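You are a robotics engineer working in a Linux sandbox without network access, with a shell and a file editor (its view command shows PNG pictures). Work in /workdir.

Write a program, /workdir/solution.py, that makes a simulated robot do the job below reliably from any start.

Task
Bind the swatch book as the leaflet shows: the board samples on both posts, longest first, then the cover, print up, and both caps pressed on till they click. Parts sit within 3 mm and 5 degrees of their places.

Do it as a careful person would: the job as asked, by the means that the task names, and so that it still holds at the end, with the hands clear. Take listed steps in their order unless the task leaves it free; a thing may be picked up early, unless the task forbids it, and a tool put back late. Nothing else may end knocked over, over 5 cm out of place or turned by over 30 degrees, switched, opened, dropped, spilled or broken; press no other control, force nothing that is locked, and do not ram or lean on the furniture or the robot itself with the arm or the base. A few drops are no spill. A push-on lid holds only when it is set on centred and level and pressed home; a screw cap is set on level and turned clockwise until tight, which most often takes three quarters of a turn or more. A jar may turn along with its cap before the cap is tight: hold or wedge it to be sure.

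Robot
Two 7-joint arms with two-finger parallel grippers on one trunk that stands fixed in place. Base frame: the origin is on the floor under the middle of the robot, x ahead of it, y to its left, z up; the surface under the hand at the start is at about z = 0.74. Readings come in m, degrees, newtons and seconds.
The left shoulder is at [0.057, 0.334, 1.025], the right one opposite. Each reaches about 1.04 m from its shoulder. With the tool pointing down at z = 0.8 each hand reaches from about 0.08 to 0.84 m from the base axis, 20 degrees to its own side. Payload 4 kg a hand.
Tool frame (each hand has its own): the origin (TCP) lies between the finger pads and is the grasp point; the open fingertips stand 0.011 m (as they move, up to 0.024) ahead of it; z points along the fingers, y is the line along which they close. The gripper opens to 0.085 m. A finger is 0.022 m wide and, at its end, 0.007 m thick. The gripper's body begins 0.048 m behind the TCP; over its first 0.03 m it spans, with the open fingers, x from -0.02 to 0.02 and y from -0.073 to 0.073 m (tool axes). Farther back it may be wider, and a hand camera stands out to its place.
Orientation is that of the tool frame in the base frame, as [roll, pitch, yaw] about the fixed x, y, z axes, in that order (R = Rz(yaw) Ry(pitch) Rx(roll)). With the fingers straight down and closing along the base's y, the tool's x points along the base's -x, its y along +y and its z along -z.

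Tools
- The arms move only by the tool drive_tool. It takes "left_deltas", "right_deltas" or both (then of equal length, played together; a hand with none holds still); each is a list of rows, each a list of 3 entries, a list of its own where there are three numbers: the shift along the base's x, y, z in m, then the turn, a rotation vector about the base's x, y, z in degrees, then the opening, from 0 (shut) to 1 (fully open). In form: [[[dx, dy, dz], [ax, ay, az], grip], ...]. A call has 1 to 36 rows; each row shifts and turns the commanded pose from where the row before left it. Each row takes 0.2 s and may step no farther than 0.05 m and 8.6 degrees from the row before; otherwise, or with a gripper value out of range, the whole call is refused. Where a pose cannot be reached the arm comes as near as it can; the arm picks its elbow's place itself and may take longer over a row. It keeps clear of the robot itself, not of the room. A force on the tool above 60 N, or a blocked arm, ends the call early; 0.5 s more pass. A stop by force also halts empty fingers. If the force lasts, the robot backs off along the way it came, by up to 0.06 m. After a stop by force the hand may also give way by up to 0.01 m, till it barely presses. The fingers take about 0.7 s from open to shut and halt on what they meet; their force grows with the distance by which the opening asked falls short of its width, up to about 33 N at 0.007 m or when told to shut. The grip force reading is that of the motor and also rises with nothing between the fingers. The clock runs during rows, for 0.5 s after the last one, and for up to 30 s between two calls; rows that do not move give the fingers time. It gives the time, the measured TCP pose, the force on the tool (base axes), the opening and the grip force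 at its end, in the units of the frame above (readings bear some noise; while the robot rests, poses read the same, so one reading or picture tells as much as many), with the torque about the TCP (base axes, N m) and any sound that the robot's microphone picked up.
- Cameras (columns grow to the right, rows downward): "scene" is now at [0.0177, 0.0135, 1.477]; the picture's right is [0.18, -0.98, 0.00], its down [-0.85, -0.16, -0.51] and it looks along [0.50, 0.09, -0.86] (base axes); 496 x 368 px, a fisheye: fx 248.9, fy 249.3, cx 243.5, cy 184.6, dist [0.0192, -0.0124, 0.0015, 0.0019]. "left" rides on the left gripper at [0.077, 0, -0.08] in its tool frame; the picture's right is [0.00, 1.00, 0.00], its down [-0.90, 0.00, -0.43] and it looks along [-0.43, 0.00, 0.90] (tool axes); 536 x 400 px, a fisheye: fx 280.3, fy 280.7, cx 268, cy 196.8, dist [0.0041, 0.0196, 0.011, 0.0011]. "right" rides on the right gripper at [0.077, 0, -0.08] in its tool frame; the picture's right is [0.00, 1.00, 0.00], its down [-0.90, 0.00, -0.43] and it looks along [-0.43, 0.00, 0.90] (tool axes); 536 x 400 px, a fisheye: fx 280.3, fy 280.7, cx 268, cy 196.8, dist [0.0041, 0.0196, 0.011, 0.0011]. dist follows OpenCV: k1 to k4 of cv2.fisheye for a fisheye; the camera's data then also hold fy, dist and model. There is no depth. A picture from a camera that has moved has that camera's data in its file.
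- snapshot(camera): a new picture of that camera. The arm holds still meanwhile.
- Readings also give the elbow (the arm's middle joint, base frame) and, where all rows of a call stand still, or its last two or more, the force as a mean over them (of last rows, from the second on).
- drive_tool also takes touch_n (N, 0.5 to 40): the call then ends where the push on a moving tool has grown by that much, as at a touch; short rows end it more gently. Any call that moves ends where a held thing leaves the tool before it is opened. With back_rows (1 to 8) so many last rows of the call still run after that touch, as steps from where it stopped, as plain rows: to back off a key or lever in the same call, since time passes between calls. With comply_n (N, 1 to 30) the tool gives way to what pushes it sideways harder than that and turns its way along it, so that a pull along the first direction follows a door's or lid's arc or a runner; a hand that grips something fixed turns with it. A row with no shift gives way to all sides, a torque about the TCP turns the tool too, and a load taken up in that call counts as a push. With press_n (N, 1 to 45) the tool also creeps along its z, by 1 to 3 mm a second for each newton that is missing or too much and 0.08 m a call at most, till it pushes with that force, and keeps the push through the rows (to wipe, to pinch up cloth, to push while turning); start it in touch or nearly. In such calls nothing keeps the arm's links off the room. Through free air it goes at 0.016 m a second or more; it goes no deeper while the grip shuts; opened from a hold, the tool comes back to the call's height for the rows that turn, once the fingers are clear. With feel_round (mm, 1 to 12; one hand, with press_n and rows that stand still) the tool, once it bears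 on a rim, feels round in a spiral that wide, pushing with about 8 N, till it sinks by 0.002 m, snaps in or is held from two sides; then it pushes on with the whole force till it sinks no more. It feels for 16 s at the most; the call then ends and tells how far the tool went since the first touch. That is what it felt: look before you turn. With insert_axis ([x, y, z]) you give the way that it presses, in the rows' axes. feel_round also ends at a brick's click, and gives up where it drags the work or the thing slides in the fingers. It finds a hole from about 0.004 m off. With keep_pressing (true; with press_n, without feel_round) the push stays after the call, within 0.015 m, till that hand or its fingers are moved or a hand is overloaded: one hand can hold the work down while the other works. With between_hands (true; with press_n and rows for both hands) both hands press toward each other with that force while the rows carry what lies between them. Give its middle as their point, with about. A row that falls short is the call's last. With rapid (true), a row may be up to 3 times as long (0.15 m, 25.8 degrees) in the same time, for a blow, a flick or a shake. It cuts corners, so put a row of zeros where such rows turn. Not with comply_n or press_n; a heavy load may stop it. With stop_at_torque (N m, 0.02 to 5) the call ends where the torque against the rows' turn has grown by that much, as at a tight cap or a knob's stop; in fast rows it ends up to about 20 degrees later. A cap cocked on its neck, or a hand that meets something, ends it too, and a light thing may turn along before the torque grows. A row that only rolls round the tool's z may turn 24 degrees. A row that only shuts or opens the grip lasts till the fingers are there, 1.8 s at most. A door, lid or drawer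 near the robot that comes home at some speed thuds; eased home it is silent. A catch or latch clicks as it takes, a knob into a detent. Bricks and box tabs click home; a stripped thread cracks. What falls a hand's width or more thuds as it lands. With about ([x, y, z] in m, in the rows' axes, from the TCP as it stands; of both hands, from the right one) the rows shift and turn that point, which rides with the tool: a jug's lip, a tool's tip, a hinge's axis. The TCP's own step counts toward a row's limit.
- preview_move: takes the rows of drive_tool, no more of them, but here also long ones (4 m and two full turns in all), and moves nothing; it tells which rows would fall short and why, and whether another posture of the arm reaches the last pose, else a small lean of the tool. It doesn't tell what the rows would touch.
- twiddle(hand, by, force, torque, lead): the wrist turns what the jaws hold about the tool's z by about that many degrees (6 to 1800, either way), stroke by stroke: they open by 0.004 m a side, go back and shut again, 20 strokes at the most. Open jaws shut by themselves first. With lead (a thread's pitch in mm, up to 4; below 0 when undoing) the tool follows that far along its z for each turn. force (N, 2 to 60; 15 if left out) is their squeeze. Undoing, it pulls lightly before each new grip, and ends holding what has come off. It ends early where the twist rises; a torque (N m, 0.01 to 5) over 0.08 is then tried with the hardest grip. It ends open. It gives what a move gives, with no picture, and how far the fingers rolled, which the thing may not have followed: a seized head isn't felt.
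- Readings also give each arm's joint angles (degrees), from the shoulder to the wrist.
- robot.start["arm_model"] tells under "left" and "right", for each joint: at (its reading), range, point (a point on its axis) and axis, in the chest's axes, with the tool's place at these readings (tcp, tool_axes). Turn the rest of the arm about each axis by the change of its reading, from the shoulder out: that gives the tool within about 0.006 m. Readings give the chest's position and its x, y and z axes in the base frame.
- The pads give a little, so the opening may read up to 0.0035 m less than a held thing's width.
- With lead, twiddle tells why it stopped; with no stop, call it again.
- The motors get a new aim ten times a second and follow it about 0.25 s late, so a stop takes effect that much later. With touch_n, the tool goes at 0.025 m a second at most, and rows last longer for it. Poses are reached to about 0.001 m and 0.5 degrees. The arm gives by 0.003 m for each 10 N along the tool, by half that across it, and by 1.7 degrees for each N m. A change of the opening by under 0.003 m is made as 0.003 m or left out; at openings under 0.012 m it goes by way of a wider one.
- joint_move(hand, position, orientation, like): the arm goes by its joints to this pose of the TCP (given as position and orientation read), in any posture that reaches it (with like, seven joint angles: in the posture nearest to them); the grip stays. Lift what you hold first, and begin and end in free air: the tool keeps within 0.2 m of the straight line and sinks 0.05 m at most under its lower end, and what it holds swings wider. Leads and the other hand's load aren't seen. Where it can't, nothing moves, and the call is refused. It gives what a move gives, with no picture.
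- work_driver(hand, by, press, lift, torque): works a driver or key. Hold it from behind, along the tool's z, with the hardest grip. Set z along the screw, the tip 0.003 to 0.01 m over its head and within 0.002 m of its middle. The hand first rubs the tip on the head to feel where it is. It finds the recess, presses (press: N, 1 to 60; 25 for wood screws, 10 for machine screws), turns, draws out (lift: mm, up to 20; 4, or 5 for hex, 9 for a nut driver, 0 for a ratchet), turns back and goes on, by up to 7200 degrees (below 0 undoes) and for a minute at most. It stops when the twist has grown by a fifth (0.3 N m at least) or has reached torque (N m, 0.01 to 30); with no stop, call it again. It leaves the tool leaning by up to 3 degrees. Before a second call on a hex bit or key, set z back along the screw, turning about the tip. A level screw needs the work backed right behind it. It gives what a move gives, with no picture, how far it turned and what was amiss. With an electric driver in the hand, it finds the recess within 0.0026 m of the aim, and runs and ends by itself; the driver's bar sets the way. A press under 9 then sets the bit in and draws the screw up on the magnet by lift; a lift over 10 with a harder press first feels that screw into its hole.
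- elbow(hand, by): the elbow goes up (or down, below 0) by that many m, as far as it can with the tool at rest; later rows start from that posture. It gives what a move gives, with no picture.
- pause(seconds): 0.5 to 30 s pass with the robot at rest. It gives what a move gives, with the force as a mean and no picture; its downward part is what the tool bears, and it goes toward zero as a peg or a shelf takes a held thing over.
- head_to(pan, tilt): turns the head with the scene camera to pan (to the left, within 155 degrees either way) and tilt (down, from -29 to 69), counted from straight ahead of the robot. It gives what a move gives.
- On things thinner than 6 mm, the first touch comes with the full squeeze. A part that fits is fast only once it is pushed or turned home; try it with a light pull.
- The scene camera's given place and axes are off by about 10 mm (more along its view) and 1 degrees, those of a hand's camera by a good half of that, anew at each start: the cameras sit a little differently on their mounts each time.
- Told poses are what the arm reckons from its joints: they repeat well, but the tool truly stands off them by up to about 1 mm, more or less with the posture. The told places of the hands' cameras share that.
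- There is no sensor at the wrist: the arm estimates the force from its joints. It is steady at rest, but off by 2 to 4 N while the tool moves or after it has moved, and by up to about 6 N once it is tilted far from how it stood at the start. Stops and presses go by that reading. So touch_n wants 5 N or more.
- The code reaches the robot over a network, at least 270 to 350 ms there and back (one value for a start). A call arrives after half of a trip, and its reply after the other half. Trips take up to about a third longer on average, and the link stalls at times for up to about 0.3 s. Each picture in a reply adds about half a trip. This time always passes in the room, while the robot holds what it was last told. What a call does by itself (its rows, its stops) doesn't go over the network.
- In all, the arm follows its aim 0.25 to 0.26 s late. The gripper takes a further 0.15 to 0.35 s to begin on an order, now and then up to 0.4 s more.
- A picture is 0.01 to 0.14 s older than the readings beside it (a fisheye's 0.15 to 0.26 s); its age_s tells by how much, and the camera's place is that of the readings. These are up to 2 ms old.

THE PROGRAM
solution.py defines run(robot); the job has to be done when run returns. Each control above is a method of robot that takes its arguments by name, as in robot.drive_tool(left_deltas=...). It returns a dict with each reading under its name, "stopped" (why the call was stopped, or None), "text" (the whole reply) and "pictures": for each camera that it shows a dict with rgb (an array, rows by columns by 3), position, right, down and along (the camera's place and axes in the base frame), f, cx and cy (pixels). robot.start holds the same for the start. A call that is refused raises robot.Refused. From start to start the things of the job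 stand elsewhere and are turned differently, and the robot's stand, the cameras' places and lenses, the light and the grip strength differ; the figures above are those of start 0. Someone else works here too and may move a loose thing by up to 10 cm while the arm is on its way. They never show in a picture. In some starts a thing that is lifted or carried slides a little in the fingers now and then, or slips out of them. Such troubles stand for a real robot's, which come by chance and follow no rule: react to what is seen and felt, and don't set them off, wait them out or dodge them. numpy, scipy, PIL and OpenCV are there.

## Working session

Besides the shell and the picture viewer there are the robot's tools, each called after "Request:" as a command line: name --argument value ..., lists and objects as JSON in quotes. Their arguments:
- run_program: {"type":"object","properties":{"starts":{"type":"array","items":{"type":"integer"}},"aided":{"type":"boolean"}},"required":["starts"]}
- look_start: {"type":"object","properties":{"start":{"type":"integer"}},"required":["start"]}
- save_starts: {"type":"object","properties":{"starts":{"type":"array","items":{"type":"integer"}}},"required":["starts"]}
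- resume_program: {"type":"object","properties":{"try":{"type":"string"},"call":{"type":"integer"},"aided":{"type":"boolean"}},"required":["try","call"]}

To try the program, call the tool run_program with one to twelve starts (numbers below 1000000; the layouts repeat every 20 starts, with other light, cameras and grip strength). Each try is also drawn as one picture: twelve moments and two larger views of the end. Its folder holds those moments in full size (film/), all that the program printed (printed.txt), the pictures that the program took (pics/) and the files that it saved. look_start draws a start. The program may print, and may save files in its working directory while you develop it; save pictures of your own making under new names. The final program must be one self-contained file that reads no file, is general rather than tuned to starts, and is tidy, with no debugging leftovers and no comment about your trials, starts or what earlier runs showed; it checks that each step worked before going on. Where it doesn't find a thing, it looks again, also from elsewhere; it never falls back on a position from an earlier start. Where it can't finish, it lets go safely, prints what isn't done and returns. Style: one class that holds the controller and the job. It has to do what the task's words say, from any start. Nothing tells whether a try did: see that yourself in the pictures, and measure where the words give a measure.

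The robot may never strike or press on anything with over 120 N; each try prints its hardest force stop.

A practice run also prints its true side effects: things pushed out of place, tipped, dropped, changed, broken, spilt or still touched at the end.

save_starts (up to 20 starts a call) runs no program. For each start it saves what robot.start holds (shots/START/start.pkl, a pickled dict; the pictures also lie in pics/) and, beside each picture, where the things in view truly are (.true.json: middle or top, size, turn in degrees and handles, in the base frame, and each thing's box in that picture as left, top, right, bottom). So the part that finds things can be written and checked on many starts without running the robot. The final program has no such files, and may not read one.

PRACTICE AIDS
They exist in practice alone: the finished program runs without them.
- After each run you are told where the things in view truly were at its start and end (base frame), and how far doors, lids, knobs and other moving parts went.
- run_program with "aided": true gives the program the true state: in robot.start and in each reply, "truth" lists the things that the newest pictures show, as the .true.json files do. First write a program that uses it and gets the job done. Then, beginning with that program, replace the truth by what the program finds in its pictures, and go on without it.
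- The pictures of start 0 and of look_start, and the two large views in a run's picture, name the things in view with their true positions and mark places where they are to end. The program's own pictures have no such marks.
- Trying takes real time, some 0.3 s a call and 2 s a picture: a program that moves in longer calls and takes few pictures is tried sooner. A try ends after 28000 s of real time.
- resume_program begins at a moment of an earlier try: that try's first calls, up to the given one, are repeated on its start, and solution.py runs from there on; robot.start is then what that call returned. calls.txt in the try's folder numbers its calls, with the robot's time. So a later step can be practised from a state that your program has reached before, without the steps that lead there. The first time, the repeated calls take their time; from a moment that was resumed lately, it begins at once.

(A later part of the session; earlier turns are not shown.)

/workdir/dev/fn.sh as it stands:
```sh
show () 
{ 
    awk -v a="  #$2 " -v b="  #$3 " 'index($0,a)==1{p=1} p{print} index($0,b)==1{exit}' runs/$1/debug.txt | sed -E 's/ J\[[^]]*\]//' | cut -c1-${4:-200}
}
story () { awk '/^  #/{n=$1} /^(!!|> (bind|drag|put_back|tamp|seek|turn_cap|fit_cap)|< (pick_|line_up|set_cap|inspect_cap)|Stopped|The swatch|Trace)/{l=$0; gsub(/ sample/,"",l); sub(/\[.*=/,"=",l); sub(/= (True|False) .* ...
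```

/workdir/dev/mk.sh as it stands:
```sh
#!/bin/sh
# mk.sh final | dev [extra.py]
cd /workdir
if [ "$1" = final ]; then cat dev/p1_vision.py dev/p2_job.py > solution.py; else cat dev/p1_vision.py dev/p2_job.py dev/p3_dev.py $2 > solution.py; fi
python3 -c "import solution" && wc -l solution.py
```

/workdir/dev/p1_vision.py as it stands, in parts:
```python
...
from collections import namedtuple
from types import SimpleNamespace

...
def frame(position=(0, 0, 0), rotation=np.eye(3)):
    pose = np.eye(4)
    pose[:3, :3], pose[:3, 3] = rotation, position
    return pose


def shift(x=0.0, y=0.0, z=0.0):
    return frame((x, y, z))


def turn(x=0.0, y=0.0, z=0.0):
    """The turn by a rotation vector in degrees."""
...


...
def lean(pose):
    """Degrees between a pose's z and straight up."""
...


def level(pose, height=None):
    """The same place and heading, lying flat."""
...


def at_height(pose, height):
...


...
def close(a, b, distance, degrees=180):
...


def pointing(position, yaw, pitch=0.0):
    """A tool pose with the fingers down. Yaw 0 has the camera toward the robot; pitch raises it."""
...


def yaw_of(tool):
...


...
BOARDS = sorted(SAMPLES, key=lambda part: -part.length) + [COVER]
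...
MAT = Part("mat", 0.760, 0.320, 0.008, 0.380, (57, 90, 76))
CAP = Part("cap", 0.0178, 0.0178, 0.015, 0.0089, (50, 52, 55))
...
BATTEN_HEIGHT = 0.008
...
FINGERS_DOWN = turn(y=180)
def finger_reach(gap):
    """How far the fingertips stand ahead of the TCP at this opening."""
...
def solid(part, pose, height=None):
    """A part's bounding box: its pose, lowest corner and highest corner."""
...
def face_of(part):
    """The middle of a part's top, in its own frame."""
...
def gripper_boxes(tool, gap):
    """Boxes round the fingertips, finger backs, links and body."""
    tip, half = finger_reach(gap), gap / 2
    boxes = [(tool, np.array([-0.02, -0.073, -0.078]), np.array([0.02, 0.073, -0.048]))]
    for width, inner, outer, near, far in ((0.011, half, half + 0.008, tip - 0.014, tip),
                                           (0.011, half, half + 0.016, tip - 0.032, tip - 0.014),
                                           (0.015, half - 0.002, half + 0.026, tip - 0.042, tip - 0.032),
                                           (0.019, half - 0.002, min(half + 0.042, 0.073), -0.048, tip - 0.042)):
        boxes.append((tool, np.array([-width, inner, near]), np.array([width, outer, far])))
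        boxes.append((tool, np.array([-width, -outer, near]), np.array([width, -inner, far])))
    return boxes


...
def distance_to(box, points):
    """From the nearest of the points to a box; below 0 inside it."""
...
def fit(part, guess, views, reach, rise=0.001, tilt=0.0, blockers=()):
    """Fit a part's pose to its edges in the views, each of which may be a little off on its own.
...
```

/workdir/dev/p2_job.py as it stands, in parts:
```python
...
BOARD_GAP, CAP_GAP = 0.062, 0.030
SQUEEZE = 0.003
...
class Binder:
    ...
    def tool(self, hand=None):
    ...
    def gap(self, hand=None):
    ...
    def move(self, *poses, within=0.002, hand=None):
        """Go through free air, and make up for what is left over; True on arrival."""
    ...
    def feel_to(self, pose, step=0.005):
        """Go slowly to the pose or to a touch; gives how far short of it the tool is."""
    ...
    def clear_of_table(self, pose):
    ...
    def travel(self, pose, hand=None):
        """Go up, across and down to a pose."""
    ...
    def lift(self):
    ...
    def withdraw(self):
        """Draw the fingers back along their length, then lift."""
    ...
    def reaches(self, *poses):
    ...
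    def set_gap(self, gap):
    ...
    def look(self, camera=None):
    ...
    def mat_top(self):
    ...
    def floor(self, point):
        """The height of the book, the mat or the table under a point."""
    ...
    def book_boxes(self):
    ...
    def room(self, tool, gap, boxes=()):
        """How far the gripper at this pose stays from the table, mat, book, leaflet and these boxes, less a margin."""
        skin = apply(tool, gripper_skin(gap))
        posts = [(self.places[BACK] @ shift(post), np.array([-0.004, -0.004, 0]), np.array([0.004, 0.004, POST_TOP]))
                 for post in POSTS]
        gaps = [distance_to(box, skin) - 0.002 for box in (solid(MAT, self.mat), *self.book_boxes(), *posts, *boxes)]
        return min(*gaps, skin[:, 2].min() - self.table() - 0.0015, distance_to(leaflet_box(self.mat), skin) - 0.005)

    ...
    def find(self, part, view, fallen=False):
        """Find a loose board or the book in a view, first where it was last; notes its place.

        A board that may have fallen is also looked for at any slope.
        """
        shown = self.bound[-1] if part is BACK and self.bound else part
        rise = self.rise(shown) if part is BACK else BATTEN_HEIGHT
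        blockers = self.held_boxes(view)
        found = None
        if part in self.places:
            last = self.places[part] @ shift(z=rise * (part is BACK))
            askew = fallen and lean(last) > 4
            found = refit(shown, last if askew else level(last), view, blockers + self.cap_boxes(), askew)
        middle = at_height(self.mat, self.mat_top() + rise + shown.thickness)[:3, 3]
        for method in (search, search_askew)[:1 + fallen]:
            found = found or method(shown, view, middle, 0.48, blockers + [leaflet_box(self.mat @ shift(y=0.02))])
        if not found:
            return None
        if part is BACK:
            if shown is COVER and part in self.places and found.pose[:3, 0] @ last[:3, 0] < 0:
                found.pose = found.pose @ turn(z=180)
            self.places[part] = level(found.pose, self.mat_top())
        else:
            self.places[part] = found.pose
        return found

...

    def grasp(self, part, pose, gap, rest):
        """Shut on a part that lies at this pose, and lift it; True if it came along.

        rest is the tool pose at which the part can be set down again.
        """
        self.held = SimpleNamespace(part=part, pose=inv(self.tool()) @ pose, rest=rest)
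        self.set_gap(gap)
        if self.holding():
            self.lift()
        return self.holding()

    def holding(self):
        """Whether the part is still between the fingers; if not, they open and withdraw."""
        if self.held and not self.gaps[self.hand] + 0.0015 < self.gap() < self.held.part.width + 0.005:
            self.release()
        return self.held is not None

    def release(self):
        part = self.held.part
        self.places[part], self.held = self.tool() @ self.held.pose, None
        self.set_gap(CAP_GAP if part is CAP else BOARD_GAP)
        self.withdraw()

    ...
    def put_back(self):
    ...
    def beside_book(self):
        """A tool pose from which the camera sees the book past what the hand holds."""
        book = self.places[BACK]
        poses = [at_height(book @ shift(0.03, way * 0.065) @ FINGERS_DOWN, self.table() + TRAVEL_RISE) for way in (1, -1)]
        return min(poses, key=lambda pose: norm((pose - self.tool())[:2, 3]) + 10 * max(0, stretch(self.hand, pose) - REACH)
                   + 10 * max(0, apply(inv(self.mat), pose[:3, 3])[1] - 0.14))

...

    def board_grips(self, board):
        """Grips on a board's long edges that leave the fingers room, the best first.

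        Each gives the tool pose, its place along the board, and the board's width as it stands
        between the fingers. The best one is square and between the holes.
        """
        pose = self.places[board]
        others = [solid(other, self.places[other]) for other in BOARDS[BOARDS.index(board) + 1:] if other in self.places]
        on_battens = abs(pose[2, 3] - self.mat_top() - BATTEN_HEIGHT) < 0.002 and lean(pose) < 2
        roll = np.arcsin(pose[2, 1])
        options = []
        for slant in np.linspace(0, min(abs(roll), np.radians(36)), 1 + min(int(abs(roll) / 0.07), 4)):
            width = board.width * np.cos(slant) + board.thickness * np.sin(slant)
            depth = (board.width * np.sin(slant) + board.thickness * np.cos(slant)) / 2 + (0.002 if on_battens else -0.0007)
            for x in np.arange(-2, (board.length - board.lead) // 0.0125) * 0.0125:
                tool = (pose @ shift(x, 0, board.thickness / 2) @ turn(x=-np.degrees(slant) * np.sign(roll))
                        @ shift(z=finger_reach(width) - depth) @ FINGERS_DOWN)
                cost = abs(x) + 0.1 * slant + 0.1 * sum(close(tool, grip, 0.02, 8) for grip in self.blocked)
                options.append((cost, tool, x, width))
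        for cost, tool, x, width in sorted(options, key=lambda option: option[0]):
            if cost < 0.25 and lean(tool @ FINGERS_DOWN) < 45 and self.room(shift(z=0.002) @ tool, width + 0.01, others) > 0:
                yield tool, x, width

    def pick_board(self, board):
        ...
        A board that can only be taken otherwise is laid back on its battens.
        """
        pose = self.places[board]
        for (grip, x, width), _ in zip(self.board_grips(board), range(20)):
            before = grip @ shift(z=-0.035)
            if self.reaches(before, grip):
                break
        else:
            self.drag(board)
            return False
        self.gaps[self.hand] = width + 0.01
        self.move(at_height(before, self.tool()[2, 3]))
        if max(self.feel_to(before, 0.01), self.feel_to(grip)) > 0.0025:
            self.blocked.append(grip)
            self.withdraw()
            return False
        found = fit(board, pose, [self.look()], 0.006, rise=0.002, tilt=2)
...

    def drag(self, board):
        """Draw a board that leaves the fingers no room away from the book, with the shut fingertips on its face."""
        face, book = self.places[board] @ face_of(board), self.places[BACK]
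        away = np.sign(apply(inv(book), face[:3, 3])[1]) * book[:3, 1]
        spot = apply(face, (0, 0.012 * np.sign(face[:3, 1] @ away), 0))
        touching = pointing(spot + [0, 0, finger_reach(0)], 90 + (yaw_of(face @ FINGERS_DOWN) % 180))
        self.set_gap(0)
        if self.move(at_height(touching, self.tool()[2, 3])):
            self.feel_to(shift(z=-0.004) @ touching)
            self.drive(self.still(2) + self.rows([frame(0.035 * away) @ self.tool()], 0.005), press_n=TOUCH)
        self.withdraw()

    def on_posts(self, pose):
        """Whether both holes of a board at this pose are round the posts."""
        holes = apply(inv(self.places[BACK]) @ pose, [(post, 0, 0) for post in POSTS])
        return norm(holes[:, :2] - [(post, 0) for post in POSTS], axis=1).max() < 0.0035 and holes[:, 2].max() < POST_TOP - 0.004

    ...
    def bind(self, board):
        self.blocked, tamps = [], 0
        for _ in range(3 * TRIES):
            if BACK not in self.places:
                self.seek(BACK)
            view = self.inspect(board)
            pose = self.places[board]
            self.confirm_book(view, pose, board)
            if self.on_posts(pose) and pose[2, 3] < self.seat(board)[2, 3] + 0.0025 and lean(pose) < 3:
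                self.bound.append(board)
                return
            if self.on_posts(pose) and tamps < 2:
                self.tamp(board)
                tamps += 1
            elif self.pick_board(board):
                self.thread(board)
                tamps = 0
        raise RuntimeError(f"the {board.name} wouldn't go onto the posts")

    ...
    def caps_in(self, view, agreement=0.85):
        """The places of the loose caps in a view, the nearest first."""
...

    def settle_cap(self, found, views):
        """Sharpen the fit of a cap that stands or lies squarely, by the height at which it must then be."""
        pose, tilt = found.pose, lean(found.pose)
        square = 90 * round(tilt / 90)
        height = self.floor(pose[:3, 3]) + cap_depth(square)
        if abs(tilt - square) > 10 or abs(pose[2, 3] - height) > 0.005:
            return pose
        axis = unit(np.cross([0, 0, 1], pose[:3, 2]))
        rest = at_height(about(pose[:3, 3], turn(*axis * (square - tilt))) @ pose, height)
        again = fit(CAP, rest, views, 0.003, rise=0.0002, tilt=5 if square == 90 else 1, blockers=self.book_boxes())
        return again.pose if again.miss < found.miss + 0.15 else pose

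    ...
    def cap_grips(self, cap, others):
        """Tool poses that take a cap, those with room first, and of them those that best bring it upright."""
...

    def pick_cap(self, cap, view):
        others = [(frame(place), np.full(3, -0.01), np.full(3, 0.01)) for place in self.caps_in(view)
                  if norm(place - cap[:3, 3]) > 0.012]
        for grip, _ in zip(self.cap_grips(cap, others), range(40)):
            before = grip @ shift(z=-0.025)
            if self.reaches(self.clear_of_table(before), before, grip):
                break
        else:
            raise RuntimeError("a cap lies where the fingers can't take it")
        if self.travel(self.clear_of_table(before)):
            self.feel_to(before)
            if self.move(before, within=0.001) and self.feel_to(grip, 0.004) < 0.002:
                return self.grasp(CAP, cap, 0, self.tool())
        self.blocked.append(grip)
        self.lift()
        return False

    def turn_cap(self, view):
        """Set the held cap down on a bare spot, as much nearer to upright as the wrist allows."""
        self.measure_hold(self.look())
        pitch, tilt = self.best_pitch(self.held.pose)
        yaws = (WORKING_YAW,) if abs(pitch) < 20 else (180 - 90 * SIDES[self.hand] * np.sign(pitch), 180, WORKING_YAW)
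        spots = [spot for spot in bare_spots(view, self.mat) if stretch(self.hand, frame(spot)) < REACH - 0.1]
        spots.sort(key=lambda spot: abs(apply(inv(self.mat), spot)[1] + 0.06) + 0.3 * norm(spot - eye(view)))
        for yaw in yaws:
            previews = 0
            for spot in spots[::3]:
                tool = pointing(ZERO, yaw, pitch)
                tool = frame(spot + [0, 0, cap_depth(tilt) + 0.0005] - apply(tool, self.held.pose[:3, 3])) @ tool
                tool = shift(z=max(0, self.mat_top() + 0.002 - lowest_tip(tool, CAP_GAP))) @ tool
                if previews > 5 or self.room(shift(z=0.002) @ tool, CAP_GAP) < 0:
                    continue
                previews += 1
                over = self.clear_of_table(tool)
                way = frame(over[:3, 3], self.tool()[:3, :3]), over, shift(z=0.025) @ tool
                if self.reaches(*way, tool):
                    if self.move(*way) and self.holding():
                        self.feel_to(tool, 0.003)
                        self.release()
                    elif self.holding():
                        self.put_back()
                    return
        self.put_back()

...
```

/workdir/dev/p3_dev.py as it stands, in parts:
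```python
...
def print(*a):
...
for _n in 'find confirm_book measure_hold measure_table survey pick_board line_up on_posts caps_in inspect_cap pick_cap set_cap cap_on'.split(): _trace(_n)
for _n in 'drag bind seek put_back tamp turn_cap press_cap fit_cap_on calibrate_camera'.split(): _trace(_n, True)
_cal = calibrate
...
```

View /workdir/dev/v/a.png

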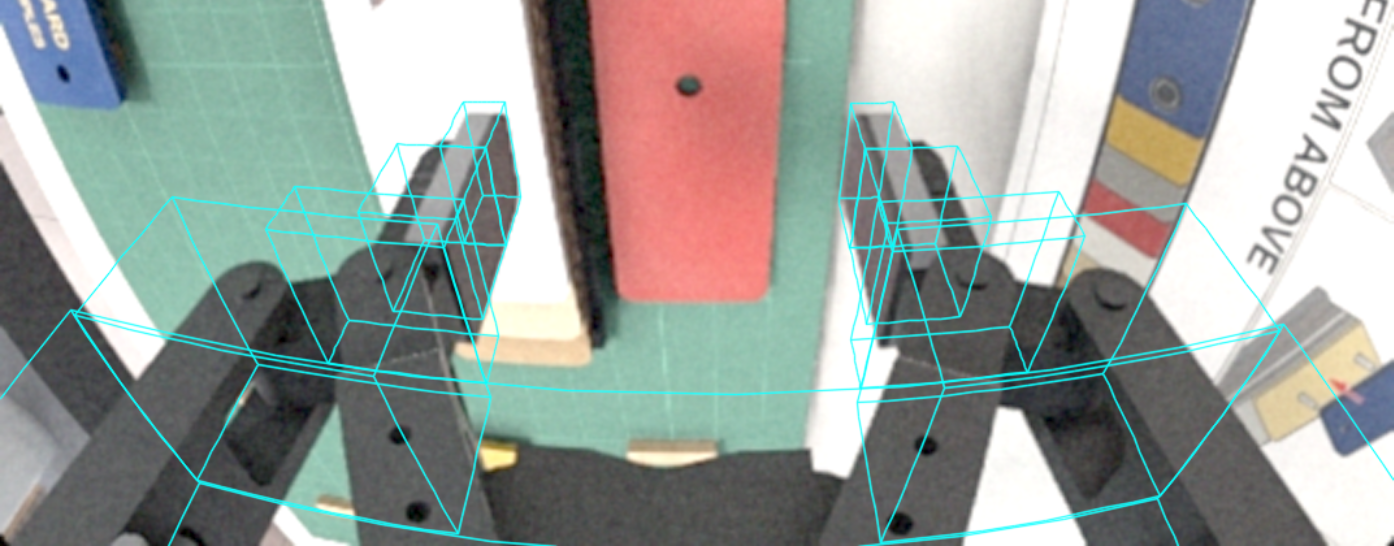

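```bash
cd /workdir; sed -i 's/(0.015, half - 0.002, half + 0.026, tip - 0.042/(0.015, half - 0.002, half + 0.021, tip - 0.042/' dev/p1_vision.py; python3 - <<'E'
s=open('dev/p2_job.py').read()
def rep(a,b):
    global s
    assert s.count(a)==1,(s.count(a),a)
    s=s.replace(a,b)
def repblock(start,end,new):
    global s
    i=s.index(start); j=s.index(end,i)
    s=s[:i]+new+s[j:]
repblock('    def drag(self, board):','    def on_posts(','''    def push_clear(self, board):
        """Swing a board that leaves the fingers no room into the open, by a slanting push on one of its ends."""
        face = self.places[board] @ face_of(board)
        flat = level(face, self.floor(face[:3, 3], book=False) + 0.001)
        options = []
        for end, sideways, y in product((-1, 1), (0.02, -0.02, 0.035, -0.035, 0.05, -0.05, 0.065, -0.065), (0, 0.01, -0.01, 0.02, -0.02)):
            start = flat @ shift(end * (board.length / 2 + 0.016), y, finger_reach(0)) @ FINGERS_DOWN
            way = flat[:3, :3] @ (-end * (0.005 + abs(sideways) / 2), sideways, 0)
            grip = frame(0.75 * way) @ flat @ shift(end * (board.length / 2 - 0.02), 0, 0.03) @ FINGERS_DOWN
            if min(self.room(frame(part * way + [0, 0, 0.002]) @ start, 0) for part in (0, 0.3, 0.6, 1)) > 0:
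                cost = abs(sideways) + abs(y) / 2 + 0.005 * end + 0.03 * sum(close(start, other, 0.005) for other in self.blocked)
                options.append((cost + 50 * max(0, 0.004 - self.room(grip, BOARD_GAP)), start, way))
        if not options:
            raise RuntimeError(f"the {board.name} lies where the fingers can't take it")
        _, start, way = min(options, key=lambda option: option[0])
        self.blocked.append(start)
        self.set_gap(0)
        if self.move(at_height(start, self.tool()[2, 3])) and self.feel_to(start) < 0.002:
            self.feel_to(frame(way) @ start)
        self.withdraw()

''')
rep("self.drag(board)","self.push_clear(board)")
rep('''        others = [solid(other, self.places[other]) for other in BOARDS[BOARDS.index(board) + 1:] if other in self.places]
''','')
rep("width + 0.01, others) > 0","width + 0.01) > 0")
rep('''        """How far the gripper at this pose stays from the table, mat, book, leaflet and these boxes, less a margin."""''',
'''        """How far the gripper at this pose stays from all known things but the part that is due, less a margin."""''')
rep('''        gaps = [distance_to(box, skin) - 0.002 for box in (solid(MAT, self.mat), *self.book_boxes(), *posts, *boxes)]''',
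'''        waiting = [solid(board, self.places[board]) for board in BOARDS[len(self.bound) + 1:] if board in self.places]
        gaps = [distance_to(box, skin) - 0.002 for box in (solid(MAT, self.mat), *self.book_boxes(), *posts, *waiting, *boxes)]''')
rep("self.floor(face[:3, 3], book=False)","self.mat_top()")
rep("book @ shift(0.03, way * 0.065)","book @ shift(0.03, way * 0.075)")
open('dev/p2_job.py','w').write(s)
s=open('dev/p1_vision.py').read()
rep("from types import","from itertools import product\nfrom types import")
open('dev/p1_vision.py','w').write(s)
E
sed -i "s/'drag bind seek/'push_clear bind seek/" dev/p3_dev.py; sed -i 's/bind|drag|/bind|push_clear|/' dev/fn.sh; grep -n "def beside_book" -A7 dev/p2_job.py; sh dev/mk.sh dev dev/inj.py
```

```text
368:    def beside_book(self):
369-        """A tool pose from which the camera sees the book past what the hand holds."""
370-        book = self.places[BACK]
371-        poses = [at_height(book @ shift(0.03, way * 0.075) @ FINGERS_DOWN, self.table() + TRAVEL_RISE) for way in (1, -1)]
372-        return min(poses, key=lambda pose: norm((pose - self.tool())[:2, 3]) + 10 * max(0, stretch(self.hand, pose) - REACH)
373-                   + 10 * max(0, apply(inv(self.mat), pose[:3, 3])[1] - 0.14))
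374-
375-    def tool_for(self, target):
1530 solution.py
```

```bash
cd /workdir; sed -i 's/shift(end \* (board.length \/ 2 - 0.02), 0, 0.03)/shift(end * (board.length \/ 2 - 0.02), 0, 0.025)/' dev/p2_job.py; sed -i 's/for _ in range(3 \* TRIES):/for _ in range(2 * TRIES):/' dev/p2_job.py; sh dev/mk.sh dev dev/inj.py
```

```text
1530 solution.py
```

Request:
run_program --starts '[41,42,43,44]' --aided true

```text
start 41: the program ran to its end; ended at 334 s after 158 calls; force stops 0; side effects: none; picture: runs/012_start41/film.png
truly, at the start (base frame, m): honeycomb board sample middle [0.297, 0.25, 0.761], turned -88.0 degrees; double wall board sample middle [0.497, 0.25, 0.759], turned -92.0 degrees; foam board sample middle [0.297, -0.25, 0.758], turned -89.0 degrees; red flute board sample middle [0.497, -0.25, 0.758], turned -91.0 degrees; grey chip board sample middle [0.397, 0.25, 0.758], turned -87.0 degrees; gold foil board sample middle [0.397, -0.25, 0.758], turned -93.0 degrees; swatch book cover middle [0.287, 0.03, 0.758], turned -90.0 degrees; post cap middle [0.346, 0.064, 0.755], turned -128.0 degrees; post cap middle [0.554, -0.151, 0.755], turned 152.0 degrees; swatch book back middle [0.447, 0.0, 0.777], turned -90.0 degrees; swatch work board middle [0.397, 0.0, 0.748], turned -90.0 degrees; swatch book leaflet middle [0.687, 0.057, 0.873], turned -88.0 degrees
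truly, at the end (base frame, m): honeycomb board sample middle [0.448, -0.001, 0.761], turned -90.0 degrees; double wall board sample middle [0.518, 0.02, 0.751], turned -89.0 degrees; foam board sample middle [0.297, -0.25, 0.758], turned -89.0 degrees; red flute board sample middle [0.497, -0.25, 0.758], turned -91.0 degrees; grey chip board sample middle [0.397, 0.25, 0.758], turned -87.0 degrees; gold foil board sample middle [0.397, -0.25, 0.758], turned -93.0 degrees; swatch book cover middle [0.287, 0.03, 0.758], turned -90.0 degrees; post cap middle [0.346, 0.064, 0.755], turned -128.0 degrees; post cap middle [0.554, -0.151, 0.755], turned 152.0 degrees; yellow t-shirt middle [0.452, 0.709, 0.77], its own corners (two of the hem, then the upper outer ends) [[0.421, 0.696, 0.751], [0.446, 0.692, 0.741], [0.511, 0.624, 0.741], [0.428, 0.809, 0.742]], the middle of its top edge [0.497, 0.726, 0.742], 22% lying open
Stopped: the double wall sample wouldn't go onto the posts. Not done: the double wall sample on the posts, the foam sample on the posts, the red flute sample on the posts, the grey chip sample on the posts, the gold foil sample on the posts, the cover on the posts, the first cap pressed home, the second cap pressed home.

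start 42: the program ran to its end; ended at 617 s after 340 calls; force stops 0; side effects: none; picture: runs/012_start42/film.png
truly, at the start (base frame, m): honeycomb board sample middle [0.397, 0.25, 0.761], turned -88.0 degrees; double wall board sample middle [0.597, 0.25, 0.759], turned -92.0 degrees; foam board sample middle [0.397, -0.25, 0.758], turned -89.0 degrees; red flute board sample middle [0.597, -0.25, 0.758], turned -91.0 degrees; grey chip board sample middle [0.497, 0.25, 0.758], turned -87.0 degrees; gold foil board sample middle [0.497, -0.25, 0.758], turned -93.0 degrees; swatch book cover middle [0.387, 0.03, 0.758], turned -90.0 degrees; post cap middle [0.451, 0.098, 0.755], turned -57.0 degrees; post cap middle [0.323, 0.104, 0.747], turned -109.0 degrees; swatch book back middle [0.547, 0.0, 0.777], turned -90.0 degrees; swatch work board middle [0.497, 0.0, 0.748], turned -90.0 degrees; swatch book leaflet middle [0.812, 0.107, 0.873], turned -89.0 degrees
truly, at the end (base frame, m): honeycomb board sample middle [0.546, 0.0, 0.761], turned -90.0 degrees; double wall board sample middle [0.548, 0.012, 0.769], turned -89.0 degrees; foam board sample middle [0.546, 0.025, 0.775], turned -90.0 degrees; red flute board sample middle [0.619, 0.023, 0.75], turned -90.0 degrees; grey chip board sample middle [0.497, 0.25, 0.758], turned -87.0 degrees; gold foil board sample middle [0.497, -0.25, 0.758], turned -93.0 degrees; swatch book cover middle [0.387, 0.03, 0.758], turned -90.0 degrees; post cap middle [0.427, 0.085, 0.755], turned -54.0 degrees; post cap middle [0.323, 0.104, 0.747], turned -109.0 degrees; yellow t-shirt middle [0.551, 0.709, 0.77], its own corners (two of the hem, then the upper outer ends) [[0.521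, 0.697, 0.751], [0.546, 0.692, 0.741], [0.611, 0.624, 0.741], [0.527, 0.81, 0.742]], the middle of its top edge [0.597, 0.727, 0.742], 22% lying open
Stopped: the red flute sample wouldn't go onto the posts. Not done: the red flute sample on the posts, the grey chip sample on the posts, the gold foil sample on the posts, the cover on the posts, the first cap pressed home, the second cap pressed home.

start 43: the program ran to its end; ended at 351 s after 172 calls; force stops 0; side effects: none; picture: runs/012_start43/film.png
truly, at the start (base frame, m): honeycomb board sample middle [0.397, 0.25, 0.761], turned -88.0 degrees; double wall board sample middle [0.597, 0.25, 0.759], turned -92.0 degrees; foam board sample middle [0.397, -0.25, 0.758], turned -89.0 degrees; red flute board sample middle [0.597, -0.25, 0.758], turned -91.0 degrees; grey chip board sample middle [0.497, 0.25, 0.758], turned -87.0 degrees; gold foil board sample middle [0.497, -0.25, 0.758], turned -93.0 degrees; swatch book cover middle [0.387, 0.03, 0.758], turned -90.0 degrees; post cap middle [0.481, -0.046, 0.755], turned 36.0 degrees; post cap middle [0.65, 0.001, 0.755], turned 21.0 degrees; swatch book back middle [0.547, 0.0, 0.777], turned -90.0 degrees; swatch work board middle [0.497, 0.0, 0.748], turned -90.0 degrees; swatch book leaflet middle [0.815, 0.015, 0.873], turned -93.0 degrees
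truly, at the end (base frame, m): honeycomb board sample middle [0.546, 0.0, 0.761], turned -90.0 degrees; double wall board sample middle [0.616, 0.0, 0.751], turned -91.0 degrees; foam board sample middle [0.397, -0.25, 0.758], turned -89.0 degrees; red flute board sample middle [0.597, -0.25, 0.758], turned -91.0 degrees; grey chip board sample middle [0.497, 0.25, 0.758], turned -87.0 degrees; gold foil board sample middle [0.497, -0.25, 0.758], turned -93.0 degrees; swatch book cover middle [0.387, 0.03, 0.758], turned -90.0 degrees; post cap middle [0.479, -0.045, 0.755], turned 36.0 degrees; post cap middle [0.651, 0.001, 0.755], turned 22.0 degrees; yellow t-shirt middle [0.552, 0.709, 0.77], its own corners (two of the hem, then the upper outer ends) [[0.521, 0.696, 0.751], [0.546, 0.692, 0.741], [0.611, 0.624, 0.741], [0.528, 0.809, 0.742]], the middle of its top edge [0.597, 0.726, 0.742], 22% lying open
Stopped: the double wall sample wouldn't go onto the posts. Not done: the double wall sample on the posts, the foam sample on the posts, the red flute sample on the posts, the grey chip sample on the posts, the gold foil sample on the posts, the cover on the posts, the first cap pressed home, the second cap pressed home.

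start 44: the program ran to its end; ended at 707 s after 403 calls; force stops 0; side effects: none; picture: runs/012_start44/film.png
truly, at the start (base frame, m): honeycomb board sample middle [0.397, 0.25, 0.761], turned -88.0 degrees; double wall board sample middle [0.597, 0.25, 0.759], turned -92.0 degrees; foam board sample middle [0.397, -0.25, 0.758], turned -89.0 degrees; red flute board sample middle [0.597, -0.25, 0.758], turned -91.0 degrees; grey chip board sample middle [0.497, 0.25, 0.758], turned -87.0 degrees; gold foil board sample middle [0.497, -0.25, 0.758], turned -93.0 degrees; swatch book cover middle [0.387, 0.03, 0.758], turned -90.0 degrees; post cap middle [0.442, 0.009, 0.755], turned 44.0 degrees; post cap middle [0.34, 0.212, 0.755], turned -140.0 degrees; swatch book back middle [0.547, 0.0, 0.777], turned -90.0 degrees; swatch work board middle [0.497, 0.0, 0.748], turned -90.0 degrees; swatch book leaflet middle [0.818, 0.118, 0.873], turned -92.0 degrees
truly, at the end (base frame, m): honeycomb board sample middle [0.548, -0.001, 0.761], turned -90.0 degrees; double wall board sample middle [0.548, 0.011, 0.769], turned -90.0 degrees; foam board sample middle [0.549, 0.022, 0.775], turned -89.0 degrees; red flute board sample middle [0.549, 0.036, 0.78], turned -88.0 degrees; grey chip board sample middle [0.482, -0.04, 0.754], turned -77.0 degrees; gold foil board sample middle [0.497, -0.25, 0.758], turned -93.0 degrees; swatch book cover middle [0.387, 0.03, 0.758], turned -90.0 degrees; post cap middle [0.436, 0.005, 0.755], turned 37.0 degrees; yellow t-shirt middle [0.551, 0.709, 0.77], its own corners (two of the hem, then the upper outer ends) [[0.521, 0.697, 0.751], [0.546, 0.692, 0.741], [0.611, 0.624, 0.741],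 [0.527, 0.81, 0.742]], the middle of its top edge [0.597, 0.727, 0.742], 22% lying open
Stopped: the grey chip sample wouldn't go onto the posts. Not done: the grey chip sample on the posts, the gold foil sample on the posts, the cover on the posts, the first cap pressed home, the second cap pressed home.
```

```bash
cd /workdir; . dev/fn.sh; for s in 41 42 43 44; do story 012_start$s; done; show 012_start41 81 116 150 | grep -v "on_posts\|confirm_book"
```

```text
#35 bind ;#44 pick True;#44 !! DROP honeycomb at 103;#48 line_up False;#60 pick True;#67 line_up True;#73 bind ;#82 pick True;#84 !! DROP double wall at 28;#88 line_up False;#92 push_clear ;#97 pick False;#101 push_clear ;#106 pick False;#110 push_clear ;#115 pick False;#117 push_clear ;#122 pick False;#124 push_clear ;#129 pick False;#131 push_clear ;#136 pick False;#138 push_clear ;#143 pick False;#145 push_clear ;#150 pick False;#152 push_clear ;#157 pick False;#157 Stopped: the double wall wouldn't go ont;
#35 bind ;#44 pick True;#44 !! DROP honeycomb at 139;#48 line_up False;#59 pick True;#61 seek ;#70 line_up True;#76 bind ;#85 pick True;#87 !! DROP double wall at 70;#91 line_up False;#95 push_clear ;#100 pick False;#102 push_clear ;#107 pick False;#109 push_clear ;#114 pick False;#116 push_clear ;#121 pick False;#123 push_clear ;#129 pick False;#138 put_back ;#142 pick False;#151 pick True;#156 line_up True;#162 bind ;#174 pick True;#176 !! DROP foam at 14;#180 line_up False;#184 push_clear ;#189 pick False;#191 push_clear ;#196 pick False;#200 push_clear ;#205 pick False;#209 push_clear ;#214 pick False;#216 push_clear ;#221 pick False;#231 put_back ;#235 pick False;#244 pick True;#249 line_up True;#255 bind ;#264 pick True;#266 !! DROP red flute at 15;#270 line_up False;#274 push_clear ;#279 pick False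;#283 push_clear ;#288 pick False;#292 push_clear ;#297 pick False;#299 push_clear ;#304 pick False;#306 push_clear ;#311 pick False;#313 push_clear ;#318 pick False;#320 push_clear ;#325 pick False;#327 push_clear ;#332 pick False;#334 push_clear ;#339 pick False;#339 Stopped: the red flute wouldn't go onto ;
#34 bind ;#43 pick True;#45 !! DROP honeycomb at 39;#49 line_up False;#61 put_back ;#65 pick False;#74 pick True;#81 line_up True;#87 bind ;#96 pick True;#98 !! DROP double wall at 31;#102 line_up False;#106 push_clear ;#111 pick False;#113 push_clear ;#118 pick False;#122 push_clear ;#127 pick False;#131 push_clear ;#136 pick False;#138 push_clear ;#143 pick False;#145 push_clear ;#150 pick False;#152 push_clear ;#157 pick False;#159 push_clear ;#164 pick False;#166 push_clear ;#171 pick False;#171 Stopped: the double wall wouldn't go ont;
#34 bind ;#43 pick True;#45 !! DROP honeycomb at 27;#49 line_up False;#61 put_back ;#65 pick False;#74 pick True;#81 line_up True;#87 bind ;#96 pick True;#96 !! DROP double wall at 194;#100 line_up False;#112 pick True;#119 line_up True;#125 bind ;#135 pick True;#137 !! DROP foam at 55;#141 line_up False;#145 push_clear ;#150 pick False;#154 push_clear ;#159 pick False;#168 pick False;#175 pick False;#182 pick False;#184 push_clear ;#189 pick False;#199 put_back ;#203 pick False;#212 pick True;#219 line_up True;#225 bind ;#234 pick True;#236 !! DROP red flute at 68;#240 line_up False;#244 push_clear ;#249 pick False;#251 push_clear ;#256 pick False;#258 push_clear ;#263 pick False;#265 push_clear ;#270 pick False;#272 push_clear ;#277 pick False;#279 push_clear ;#284 pick False;#293 put_back ;#297 pick False;#306 pick True;#311 line_up True;#317 bind ;#327 pick True;#329 !! DROP grey chip at 33;#333 line_up False;#337 push_clear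 ;#342 pick False;#344 push_clear ;#349 pick False;#353 push_clear ;#358 pick False;#362 push_clear ;#367 pick False;#369 push_clear ;#374 pick False;#381 pick False;#388 pick False;#395 pick False;#397 push_clear ;#402 pick False;#402 Stopped: the grey chip wouldn't go onto ;
  #81 t182.1 l [499.8 312.4 775.7] [180.   -0.3  87.6] F[1.2 0.9 0.5] gap 52.0  
  #82 t183.7 l [499.6 312.3 839.8] [180.   -0.3  87.6] F[ 1.3  0.  -0.6] gap 52.0  
< pick_board (double wall sample) = True 
  #83 t186.7 l [521.8  43.4 839.6] [-180.     0.2   89.8] F[-0.2  1.6  0.1] gap 52.0  
  #84 snapshot {'camera': 'left'} 
< measure_hold (view) = True [0.6, 0.2, -19.0] h-0.3 l0.6
< find (back, view) = [447.7, 73.1, 755.5] h-90.2 l0.8 e0.96 r1.00 s0.55 m0.11 
!! DROP double wall sample at 28
  #85 t190.2 l [473.2  62.9 839.7] [179.4  -0.4  89.9] F[ 0.4 -0.1 -0.7] gap 63.9  
  #86 t191.7 l [473.2  62.9 839.7] [179.4  -0.4  89.9] F[ 0.5 -0.1 -0.7] gap 49.1  
  #87 t193.1 l [473.2  62.9 839.7] [179.4  -0.4  89.9] F[ 0.5 -0.1 -0.8] gap 62.1  
  #88 t194.5 l [473.   62.5 859.5] [179.3  -0.4  89.9] F[ 0.6  0.4 -0.4] gap 62.1  
< line_up ([0.0, 0.0, 59.0] h0.0 l0.0) = False [447.7, 73.1, 747.9] h-90.2 l0.0
  #89 t195.7 l [473.7  62.7 877.7] [-179.8   -0.1   89.8] F[ 0.4 -0.3 -1.1] gap 62.1  
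  #90 snapshot {'camera': 'left'} 
< find (double wall sample, view) = [487.4, 67.5, 757.4] h-90.4 l27.0 e1.00 r0.93 s1.00 m0.11 
  #91 t201.3 l [487.8  67.9 839.8] [-179.9    0.    89.3] F[ 0.2  1.2 -1.1] gap 62.1  
  #92 snapshot {'camera': 'left'} 
< find (double wall sample, view) = [487.0, 67.2, 757.7] h-90.4 l26.4 e0.98 r0.80 s1.00 m0.13 
> push_clear (double wall sample)
  #93 t203.9 l [487.9  67.8 840.2] [-179.9    0.    89.3] F[ 0.3  1.2 -1.1] gap 0.0  
  #94 t205.3 l [500.7 125.6 840.1] [-180.    -0.1   89.8] F[0.5 1.3 0.5] gap 0.0  
  #95 t208.9 l [499.9 124.5 772.9] [-180.    -0.1   89.7] F[-0.2  0.   0. ] gap 0.0 {'touch_n': 6} 
  #96 t211.5 l [535.6 102.9 772.9] [-180.     0.3   89.7] F[ 0.5  1.1 -0.6] gap 0.0 {'touch_n': 6} 
  #97 t213.1 l [535.7 103.4 840.3] [179.9   0.3  89.7] F[0.5 1.  0.6] gap 0.0  
< push_clear (double wall sample) = None 
< pick_board (double wall sample) = False 
  #98 t214.5 l [487.   67.3 839.7] [179.7  -0.1  89.2] F[1.  1.2 0.4] gap 61.5  
  #99 snapshot {'camera': 'left'} 
< find (double wall sample, view) = [495.0, 49.9, 747.0] h-90.3 l7.3 e0.91 r0.53 s1.00 m0.41 
  #100 t217.0 l [494.4  50.4 839.6] [-179.7    0.    89.7] F[ 0.8  0.3 -0.7] gap 61.5  
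  #101 snapshot {'camera': 'left'} 
< find (double wall sample, view) = [495.1, 53.6, 756.5] h-90.4 l21.9 e1.00 r0.82 s1.00 m0.11 
> push_clear (double wall sample)
  #102 t219.9 l [494.5  49.5 839.6] [-179.7    0.1   89.7] F[ 0.6  1.1 -0.2] gap 0.0  
  #103 t222.1 l [ 496.2 -128.   840. ] [180.   -0.2  89.8] F[ 0.5  1.4 -0.5] gap 0.0  
  #104 t225.7 l [ 496.7 -127.3  772.4] [180.   -0.2  89.8] F[0.7 0.4 0.8] gap 0.0 {'touch_n': 6} 
  #105 t228.3 l [ 531.8 -106.3  773.4] [179.9   0.3  89.8] F[ 0.1  0.6 -1.1] gap 0.0 {'touch_n': 6} 
  #106 t229.9 l [ 531.9 -106.1  840.2] [179.8   0.3  89.7] F[ 0.9 -0.1 -0.9] gap 0.0  
< push_clear (double wall sample) = None 
< pick_board (double wall sample) = False 
  #107 t231.9 l [494.5  52.9 839.2] [-179.8    0.1   89.3] F[ 0.5 -0.4 -1.7] gap 62.1  
  #108 snapshot {'camera': 'left'} 
< find (double wall sample, view) = [501.1, 70.3, 752.5] h-89.2 l6.6 e0.99 r1.00 s1.00 m0.14 
  #109 t234.5 l [501.5  70.4 840.2] [179.8  -0.1  90.8] F[ 0.6  0.4 -0.2] gap 62.1  
  #110 snapshot {'camera': 'left'} 
< find (double wall sample, view) = [500.6, 70.4, 752.8] h-89.2 l7.7 e1.00 r1.00 s1.00 m0.13 
> push_clear (double wall sample)
  #111 t237.5 l [501.4  70.2 840.2] [179.8  -0.2  90.8] F[ 0.6  0.5 -0.2] gap 0.0  
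  #112 t239.6 l [ 503.5 -111.   840.5] [-179.7    0.2   90.8] F[0.1 0.6 0.1] gap 0.0  
  #113 t243.2 l [ 503.7 -110.5  773. ] [179.9   0.1  90.9] F[ 0.7 -0.3  0. ] gap 0.0 {'touch_n': 6} 
  #114 t245.0 l [523.8 -97.  773.4] [-179.9   -0.3   90.8] F[ 0.4  0.4 -0.4] gap 0.0 {'touch_n': 6} 
  #115 t246.6 l [523.3 -97.  839.9] [180.   -0.3  90.8] F[ 0.2  0.7 -0.6] gap 0.0  
< push_clear (double wall sample) = None 
< pick_board (double wall sample) = False 
  #116 t248.6 l [500.7  70.6 839.9] [-179.8    0.2   90.8] F[ 0.5 -0.5 -0.8] gap 62.4  
```

```bash
cd /workdir; cat > dev/drops.py <<'E'
import sys,re,glob,os; sys.path.insert(0,'dev')
import numpy as np, lg
for d in sorted(glob.glob('runs/*')):
    run=os.path.basename(d)
    if not any(run.startswith(a) for a in sys.argv[1:]): continue
    L=lg.log(run); n=0; lines=open(d+'/debug.txt').read().split('\n'); out=[]
    for k,l in enumerate(lines):
        if l.startswith('  #'): n=int(l.split()[0][1:])
        if l.startswith('!! DROP') and 'cap' not in l:
            key=l.split()[2]
            for i in range(n+1,len(L)):
                if L[i][0]=='snapshot':
                    T=[t for t in L[i][2]['truth'] if key in t['name']]; B=[t for t in L[i][2]['truth'] if 'back' in t['name']]
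                    if T and B: out.append(f"{key[:4]}@{l.split()[-1]}#{i}: off{(T[0]['centre'][0]-B[0]['centre'][0])*1e3:.0f} z{T[0]['centre'][2]*1e3:.0f} t{T[0]['tilt']}"); break
    print(run[4:],' | '.join(out))
E
python3 dev/drops.py 011 012; . dev/fn.sh; show 012_start44 374 396 150 | grep -v "on_posts\|confirm_book"
```

```text
start41 hone@12#51: off-27 z761 t0 | doub@33#89: off34 z765 t33
start42 hone@127#49: off-108 z765 t28 | doub@107#100: off58 z756 t2 | foam@7#140: off-5 z801 t16 | red@83#162: off63 z750 t0
start43 hone@28#51: off-27 z761 t0 | doub@16#103: off32 z765 t34
start44 hone@63#52: off-53 z757 t9 | doub@3#103: off-1 z769 t0 | foam@69#123: off-63 z750 t0 | red@15#170: off40 z768 t44
start41 hone@103#50: off-99 z766 t6 | doub@28#90: off41 z763 t26
start42 hone@139#50: off-112 z767 t3 | doub@70#93: off60 z751 t0 | foam@14#182: off-38 z766 t38 | red@15#272: off39 z768 t44
start43 hone@39#51: off-31 z761 t16 | doub@31#104: off40 z763 t27
start44 hone@27#51: off-36 z760 t12 | doub@194#102: off56 z759 t4 | foam@55#143: off-52 z755 t9 | red@68#242: off63 z750 t0 | grey@33#335: off-39 z769 t49
  #374 t661.8 l [452.8  45.3 839.6] [-180.     0.1   99.9] F[1.4 0.7 0.8] gap 0.0  
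< push_clear (grey chip sample) = None 
< pick_board (grey chip sample) = False 
  #375 t663.2 l [480.8   6.1 839.6] [180.   -0.1  99.7] F[ 0.1 -0.3  1.7] gap 62.8  
  #376 snapshot {'camera': 'left'} 
< find (grey chip sample, view) = [479.6, -4.8, 751.2] h-78.9 l5.1 e1.00 r0.97 s1.00 m0.16 
  #377 preview_move  ['every row is in reach']
  #378 t666.0 l [469.9  19.9 839.1] [174.9   1.2 101.1] F[1.2 0.  0.9] gap 62.8  
  #379 t668.2 l [469.5  19.9 806.6] [175.1   1.2 101.1] F[ 0.8 -0.6  1. ] gap 62.8 {'touch_n': 6} 
  #380 t670.4 l [472.5  19.9 783.9] [175.1   1.2 101.1] F[0.1 0.4 1.5] gap 62.8 {'touch_n': 6} ["stopped in row 7 (left hand): the force on the tool c
  #381 t671.8 l [470.   19.5 839.2] [175.5   1.4 101.1] F[1.  0.7 0.1] gap 62.8  
< pick_board (grey chip sample) = False 
  #382 t673.1 l [480.1  -3.8 838.6] [-180.    -0.1  101.2] F[0.2 0.7 1.2] gap 62.8  
  #383 snapshot {'camera': 'left'} 
< find (grey chip sample, view) = [479.5, -4.6, 751.5] h-78.9 l5.9 e1.00 r1.00 s1.00 m0.16 
  #384 preview_move  ['every row is in reach']
  #385 t675.2 l [468.4  19.5 839.3] [173.8   1.5 101.1] F[ 0.   0.1 -0.5] gap 62.8  
  #386 t677.3 l [468.9  20.2 806.4] [174.5   1.1 101.1] F[0.4 0.2 2.3] gap 62.8 {'touch_n': 6} 
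  #387 t679.5 l [473.   19.9 784.2] [174.7   1.2 101.1] F[0.6 0.6 2.1] gap 62.8 {'touch_n': 6} ["stopped in row 7 (left hand): the force on the tool c
  #388 t681.0 l [469.9  19.9 839.2] [174.3   1.1 101.1] F[ 0.2 -1.  -0.4] gap 62.8  
< pick_board (grey chip sample) = False 
  #389 t682.3 l [479.   -4.3 838.8] [179.7   0.  101.1] F[0.3 0.2 0.7] gap 62.8  
  #390 snapshot {'camera': 'left'} 
< find (grey chip sample, view) = [479.6, -4.6, 751.7] h-78.9 l5.6 e1.00 r1.00 s1.00 m0.16 
  #391 preview_move  ['every row is in reach']
  #392 t684.4 l [469.6  20.  839. ] [174.6   1.4 101.1] F[0.3 0.4 0.8] gap 62.8  
  #393 t686.5 l [469.3  20.  807.2] [174.6   1.3 101.1] F[1.1 1.  0.8] gap 62.8 {'touch_n': 6} 
  #394 t688.8 l [471.9  19.7 784.1] [174.7   1.4 101.1] F[-0.4  2.1  1.5] gap 62.8 {'touch_n': 6} ["stopped in row 7 (left hand): the force on the too
  #395 t690.3 l [469.5  20.1 839.1] [174.5   1.4 101.1] F[0.7 0.7 1.5] gap 62.8  
< pick_board (grey chip sample) = False 
  #396 t691.6 l [479.1  -4.5 839.2] [179.9  -0.3 101.1] F[-0.1  0.7  1.4] gap 62.8  
```

```bash
cd /workdir; python3 - <<'E'
s=open('dev/p2_job.py').read()
def rep(a,b):
    global s
    assert s.count(a)==1,(s.count(a),a)
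    s=s.replace(a,b)
def repblock(start,end,new):
    global s
    i=s.index(start); j=s.index(end,i)
    s=s[:i]+new+s[j:]
repblock('    def board_grips(self, board):','    def on_posts(','''    def on_battens(self, pose):
        return abs(pose[2, 3] - self.mat_top() - BATTEN_HEIGHT) < 0.002 and lean(pose) < 2

    def board_grips(self, board, pose, boxes):
        """Grips on a board's long edges that leave the fingers room, the best first.

        Each gives the tool pose, its place along the board, and the board's width as it stands
        between the fingers. The best one is square and between the holes.
        """
        roll = np.arcsin(pose[2, 1])
        options = []
        for slant in np.linspace(0, abs(roll), 1 + min(int(abs(roll) / 0.07), 4)):
            width = board.width * np.cos(slant) + board.thickness * np.sin(slant)
            depth = (board.width * np.sin(slant) + board.thickness * np.cos(slant)) / 2
            depth += 0.002 if self.on_battens(pose) else -0.0007
            for x in np.arange(-2, (board.length - board.lead) // 0.0125) * 0.0125:
                tool = (pose @ shift(x, 0, board.thickness / 2) @ turn(x=-np.degrees(slant) * np.sign(roll))
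                        @ shift(z=finger_reach(width) - depth) @ FINGERS_DOWN)
                failures = sum(close(tool, grip, 0.015, 8) for grip in self.blocked)
                if failures < 2 and lean(tool @ FINGERS_DOWN) < 45:
                    options.append((abs(x) + 0.1 * (slant + failures), tool, x, width))
        for _, tool, x, width in sorted(options, key=lambda option: option[0]):
            if self.room(shift(z=0.002) @ tool, width + 0.01, boxes) > 0:
                yield tool, x, width

    def reach_for(self, grip, distance):
        """Bring the fingers along their length to a grip; if something is in the way, note it and withdraw."""
        before = grip @ shift(z=-distance)
        if self.travel(at_height(before, max(before[2, 3], self.tool()[2, 3]))):
            self.feel_to(before, 0.01)
            if self.move(before, within=0.001) and self.feel_to(grip, 0.004) < 0.002:
                return True
        self.blocked.append(grip)
        self.withdraw()
        return False

    def pick_board(self, board, view):
        """Take a board by its long edges; True if it is held squarely near the holes.

        A board that can only be taken otherwise is laid back on its battens.
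        """
        pose = self.places[board]
        caps = [] if self.on_battens(pose) else self.loose_cap_boxes(view)
        for grip, x, width in islice(self.board_grips(board, pose, caps), 20):
            if self.reaches(grip @ shift(z=-0.035), grip):
                break
        else:
            self.push_clear(board, caps)
            return False
        self.gaps[self.hand] = width + 0.01
        if not self.reach_for(grip, 0.035):
            return False
        found = fit(board, pose, [self.look()], 0.006, rise=0.002, tilt=2)
        if width > 0.04 and (found.edges < 0.75 or not close(found.pose, pose, 0.004, 4)):
            self.withdraw()
            return False
        rest = level(self.homes[board], self.mat_top() + BATTEN_HEIGHT) @ shift(x, 0, finger_reach(width) - 0.002) @ FINGERS_DOWN
        self.set_gap(width - SQUEEZE)
        if width < 0.045 and self.gap() < width - SQUEEZE / 2:
            # A steep board has stood up between the fingers: pinch its faces, and lean it face up when it is set down.
            self.set_gap(0)
            rest = rest @ turn(x=20 * np.sign(pose[2, 1]))
        if self.take(board, found.pose, rest) and lean(grip @ FINGERS_DOWN) > 2:
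            above = shift(z=0.05) @ self.tool()
            self.move(above, pointing(above[:3, 3], yaw_of(above)))
        if self.holding() and (x > 0.03 or width != board.width):
            self.put_back()
        return self.holding()

    def push_clear(self, board, boxes):
        """Push a board that leaves the fingers no room along its length, till they have room at one of its ends."""
        pose = self.places[board]
        flat = level(pose @ face_of(board), self.mat_top() + 0.001)
        for distance, end in product(np.arange(0.01, 0.13, 0.01), (1, -1)):
            way = -end * flat[:3, 0]
            if next(self.board_grips(board, frame(distance * way) @ pose, boxes), None):
                for y in (0, 0.008, -0.008, 0.016, -0.016, 0.024, -0.024):
                    start = flat @ shift(end * (board.length / 2 + 0.016), y, finger_reach(0)) @ FINGERS_DOWN
                    path = [frame(along * way) @ start for along in np.linspace(0, distance + 0.009, 5)]
                    if (not any(close(start, grip, 0.005) for grip in self.blocked)
                            and min(self.room(shift(z=0.002) @ tool, 0, boxes) for tool in path) > 0):
                        self.set_gap(0)
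                        if self.reach_for(start, 0.035):
                            self.feel_to(path[-1])
                            self.withdraw()
                        return
        raise RuntimeError(f"the {board.name} lies where the fingers can't take it")

''')
repblock('    def grasp(self, part, pose, gap, rest):','    def holding(','''    def take(self, part, pose, rest):
        """Lift the part that the fingers have shut on at this pose; True if it came along.

        rest is the tool pose at which the part can be set down again.
        """
        self.held = SimpleNamespace(part=part, pose=inv(self.tool()) @ pose, rest=rest)
        if self.holding():
            self.lift()
        return self.holding()

''')
rep("self.set_gap(CAP_GAP if part is CAP else BOARD_GAP)","self.set_gap(CAP_GAP if part is CAP else self.gaps[self.hand] + SQUEEZE + 0.01)")
repblock('    def pick_cap(self, cap, view):','    def turn_cap(','''    def pick_cap(self, cap, view):
        others = [box for box in self.loose_cap_boxes(view) if not close(box[0], cap, 0.012)]
        for grip in islice(self.cap_grips(cap, others), 40):
            before = grip @ shift(z=-0.025)
            if self.reaches(self.clear_of_table(before), before, grip):
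                break
        else:
            raise RuntimeError("a cap lies where the fingers can't take it")
        if not self.reach_for(grip, 0.025):
            return False
        self.set_gap(0)
        return self.take(CAP, cap, self.tool())

''')
rep('''    def settle_cap(self, found, views):''','''    def loose_cap_boxes(self, view):
        return [(frame(place), np.full(3, -0.01), np.full(3, 0.01)) for place in self.caps_in(view)]

    def settle_cap(self, found, views):''')
rep("elif self.pick_board(board):","elif self.pick_board(board, view):")
open('dev/p2_job.py','w').write(s)
s=open('dev/p1_vision.py').read()
rep("import product","import islice, product")
open('dev/p1_vision.py','w').write(s)
E
python3 - <<'E'
import sys; sys.path.insert(0,'/workdir/dev')
from p1_vision import *
# sign check: board's +y side high (roll>0); tool vertical; after rest @ turn(x=20) the upper face's normal must point upward
for sgn in (1,-1):
    board=turn(x=90*sgn); tool=FINGERS_DOWN; hold=inv(tool)@board
    print(sgn,np.sign(board[2,1]),(tool@turn(x=20*sgn)@hold)[:3,2].round(2))
E
sh dev/mk.sh dev dev/inj.py
```

```text
1 1.0 [-0.   -0.94  0.34]
-1 -1.0 [-0.    0.94  0.34]
1541 solution.py
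```

```bash
cd /workdir; python3 - <<'E'
s=open('dev/p2_job.py').read()
a='''        if self.travel(at_height(before, max(before[2, 3], self.tool()[2, 3]))):
            self.feel_to(before, 0.01)
            if self.move(before, within=0.001) and self.feel_to(grip, 0.004) < 0.002:
                return True
'''
b='''        if (self.travel(at_height(before, max(before[2, 3], self.tool()[2, 3])))
                and any(self.feel_to(before, 0.01) < 0.004 for _ in range(2))
                and self.move(before, within=0.001) and self.feel_to(grip, 0.004) < 0.002):
            return True
'''
assert a in s; open('dev/p2_job.py','w').write(s.replace(a,b))
E
sh dev/mk.sh dev dev/inj.py
```

```text
1541 solution.py
```

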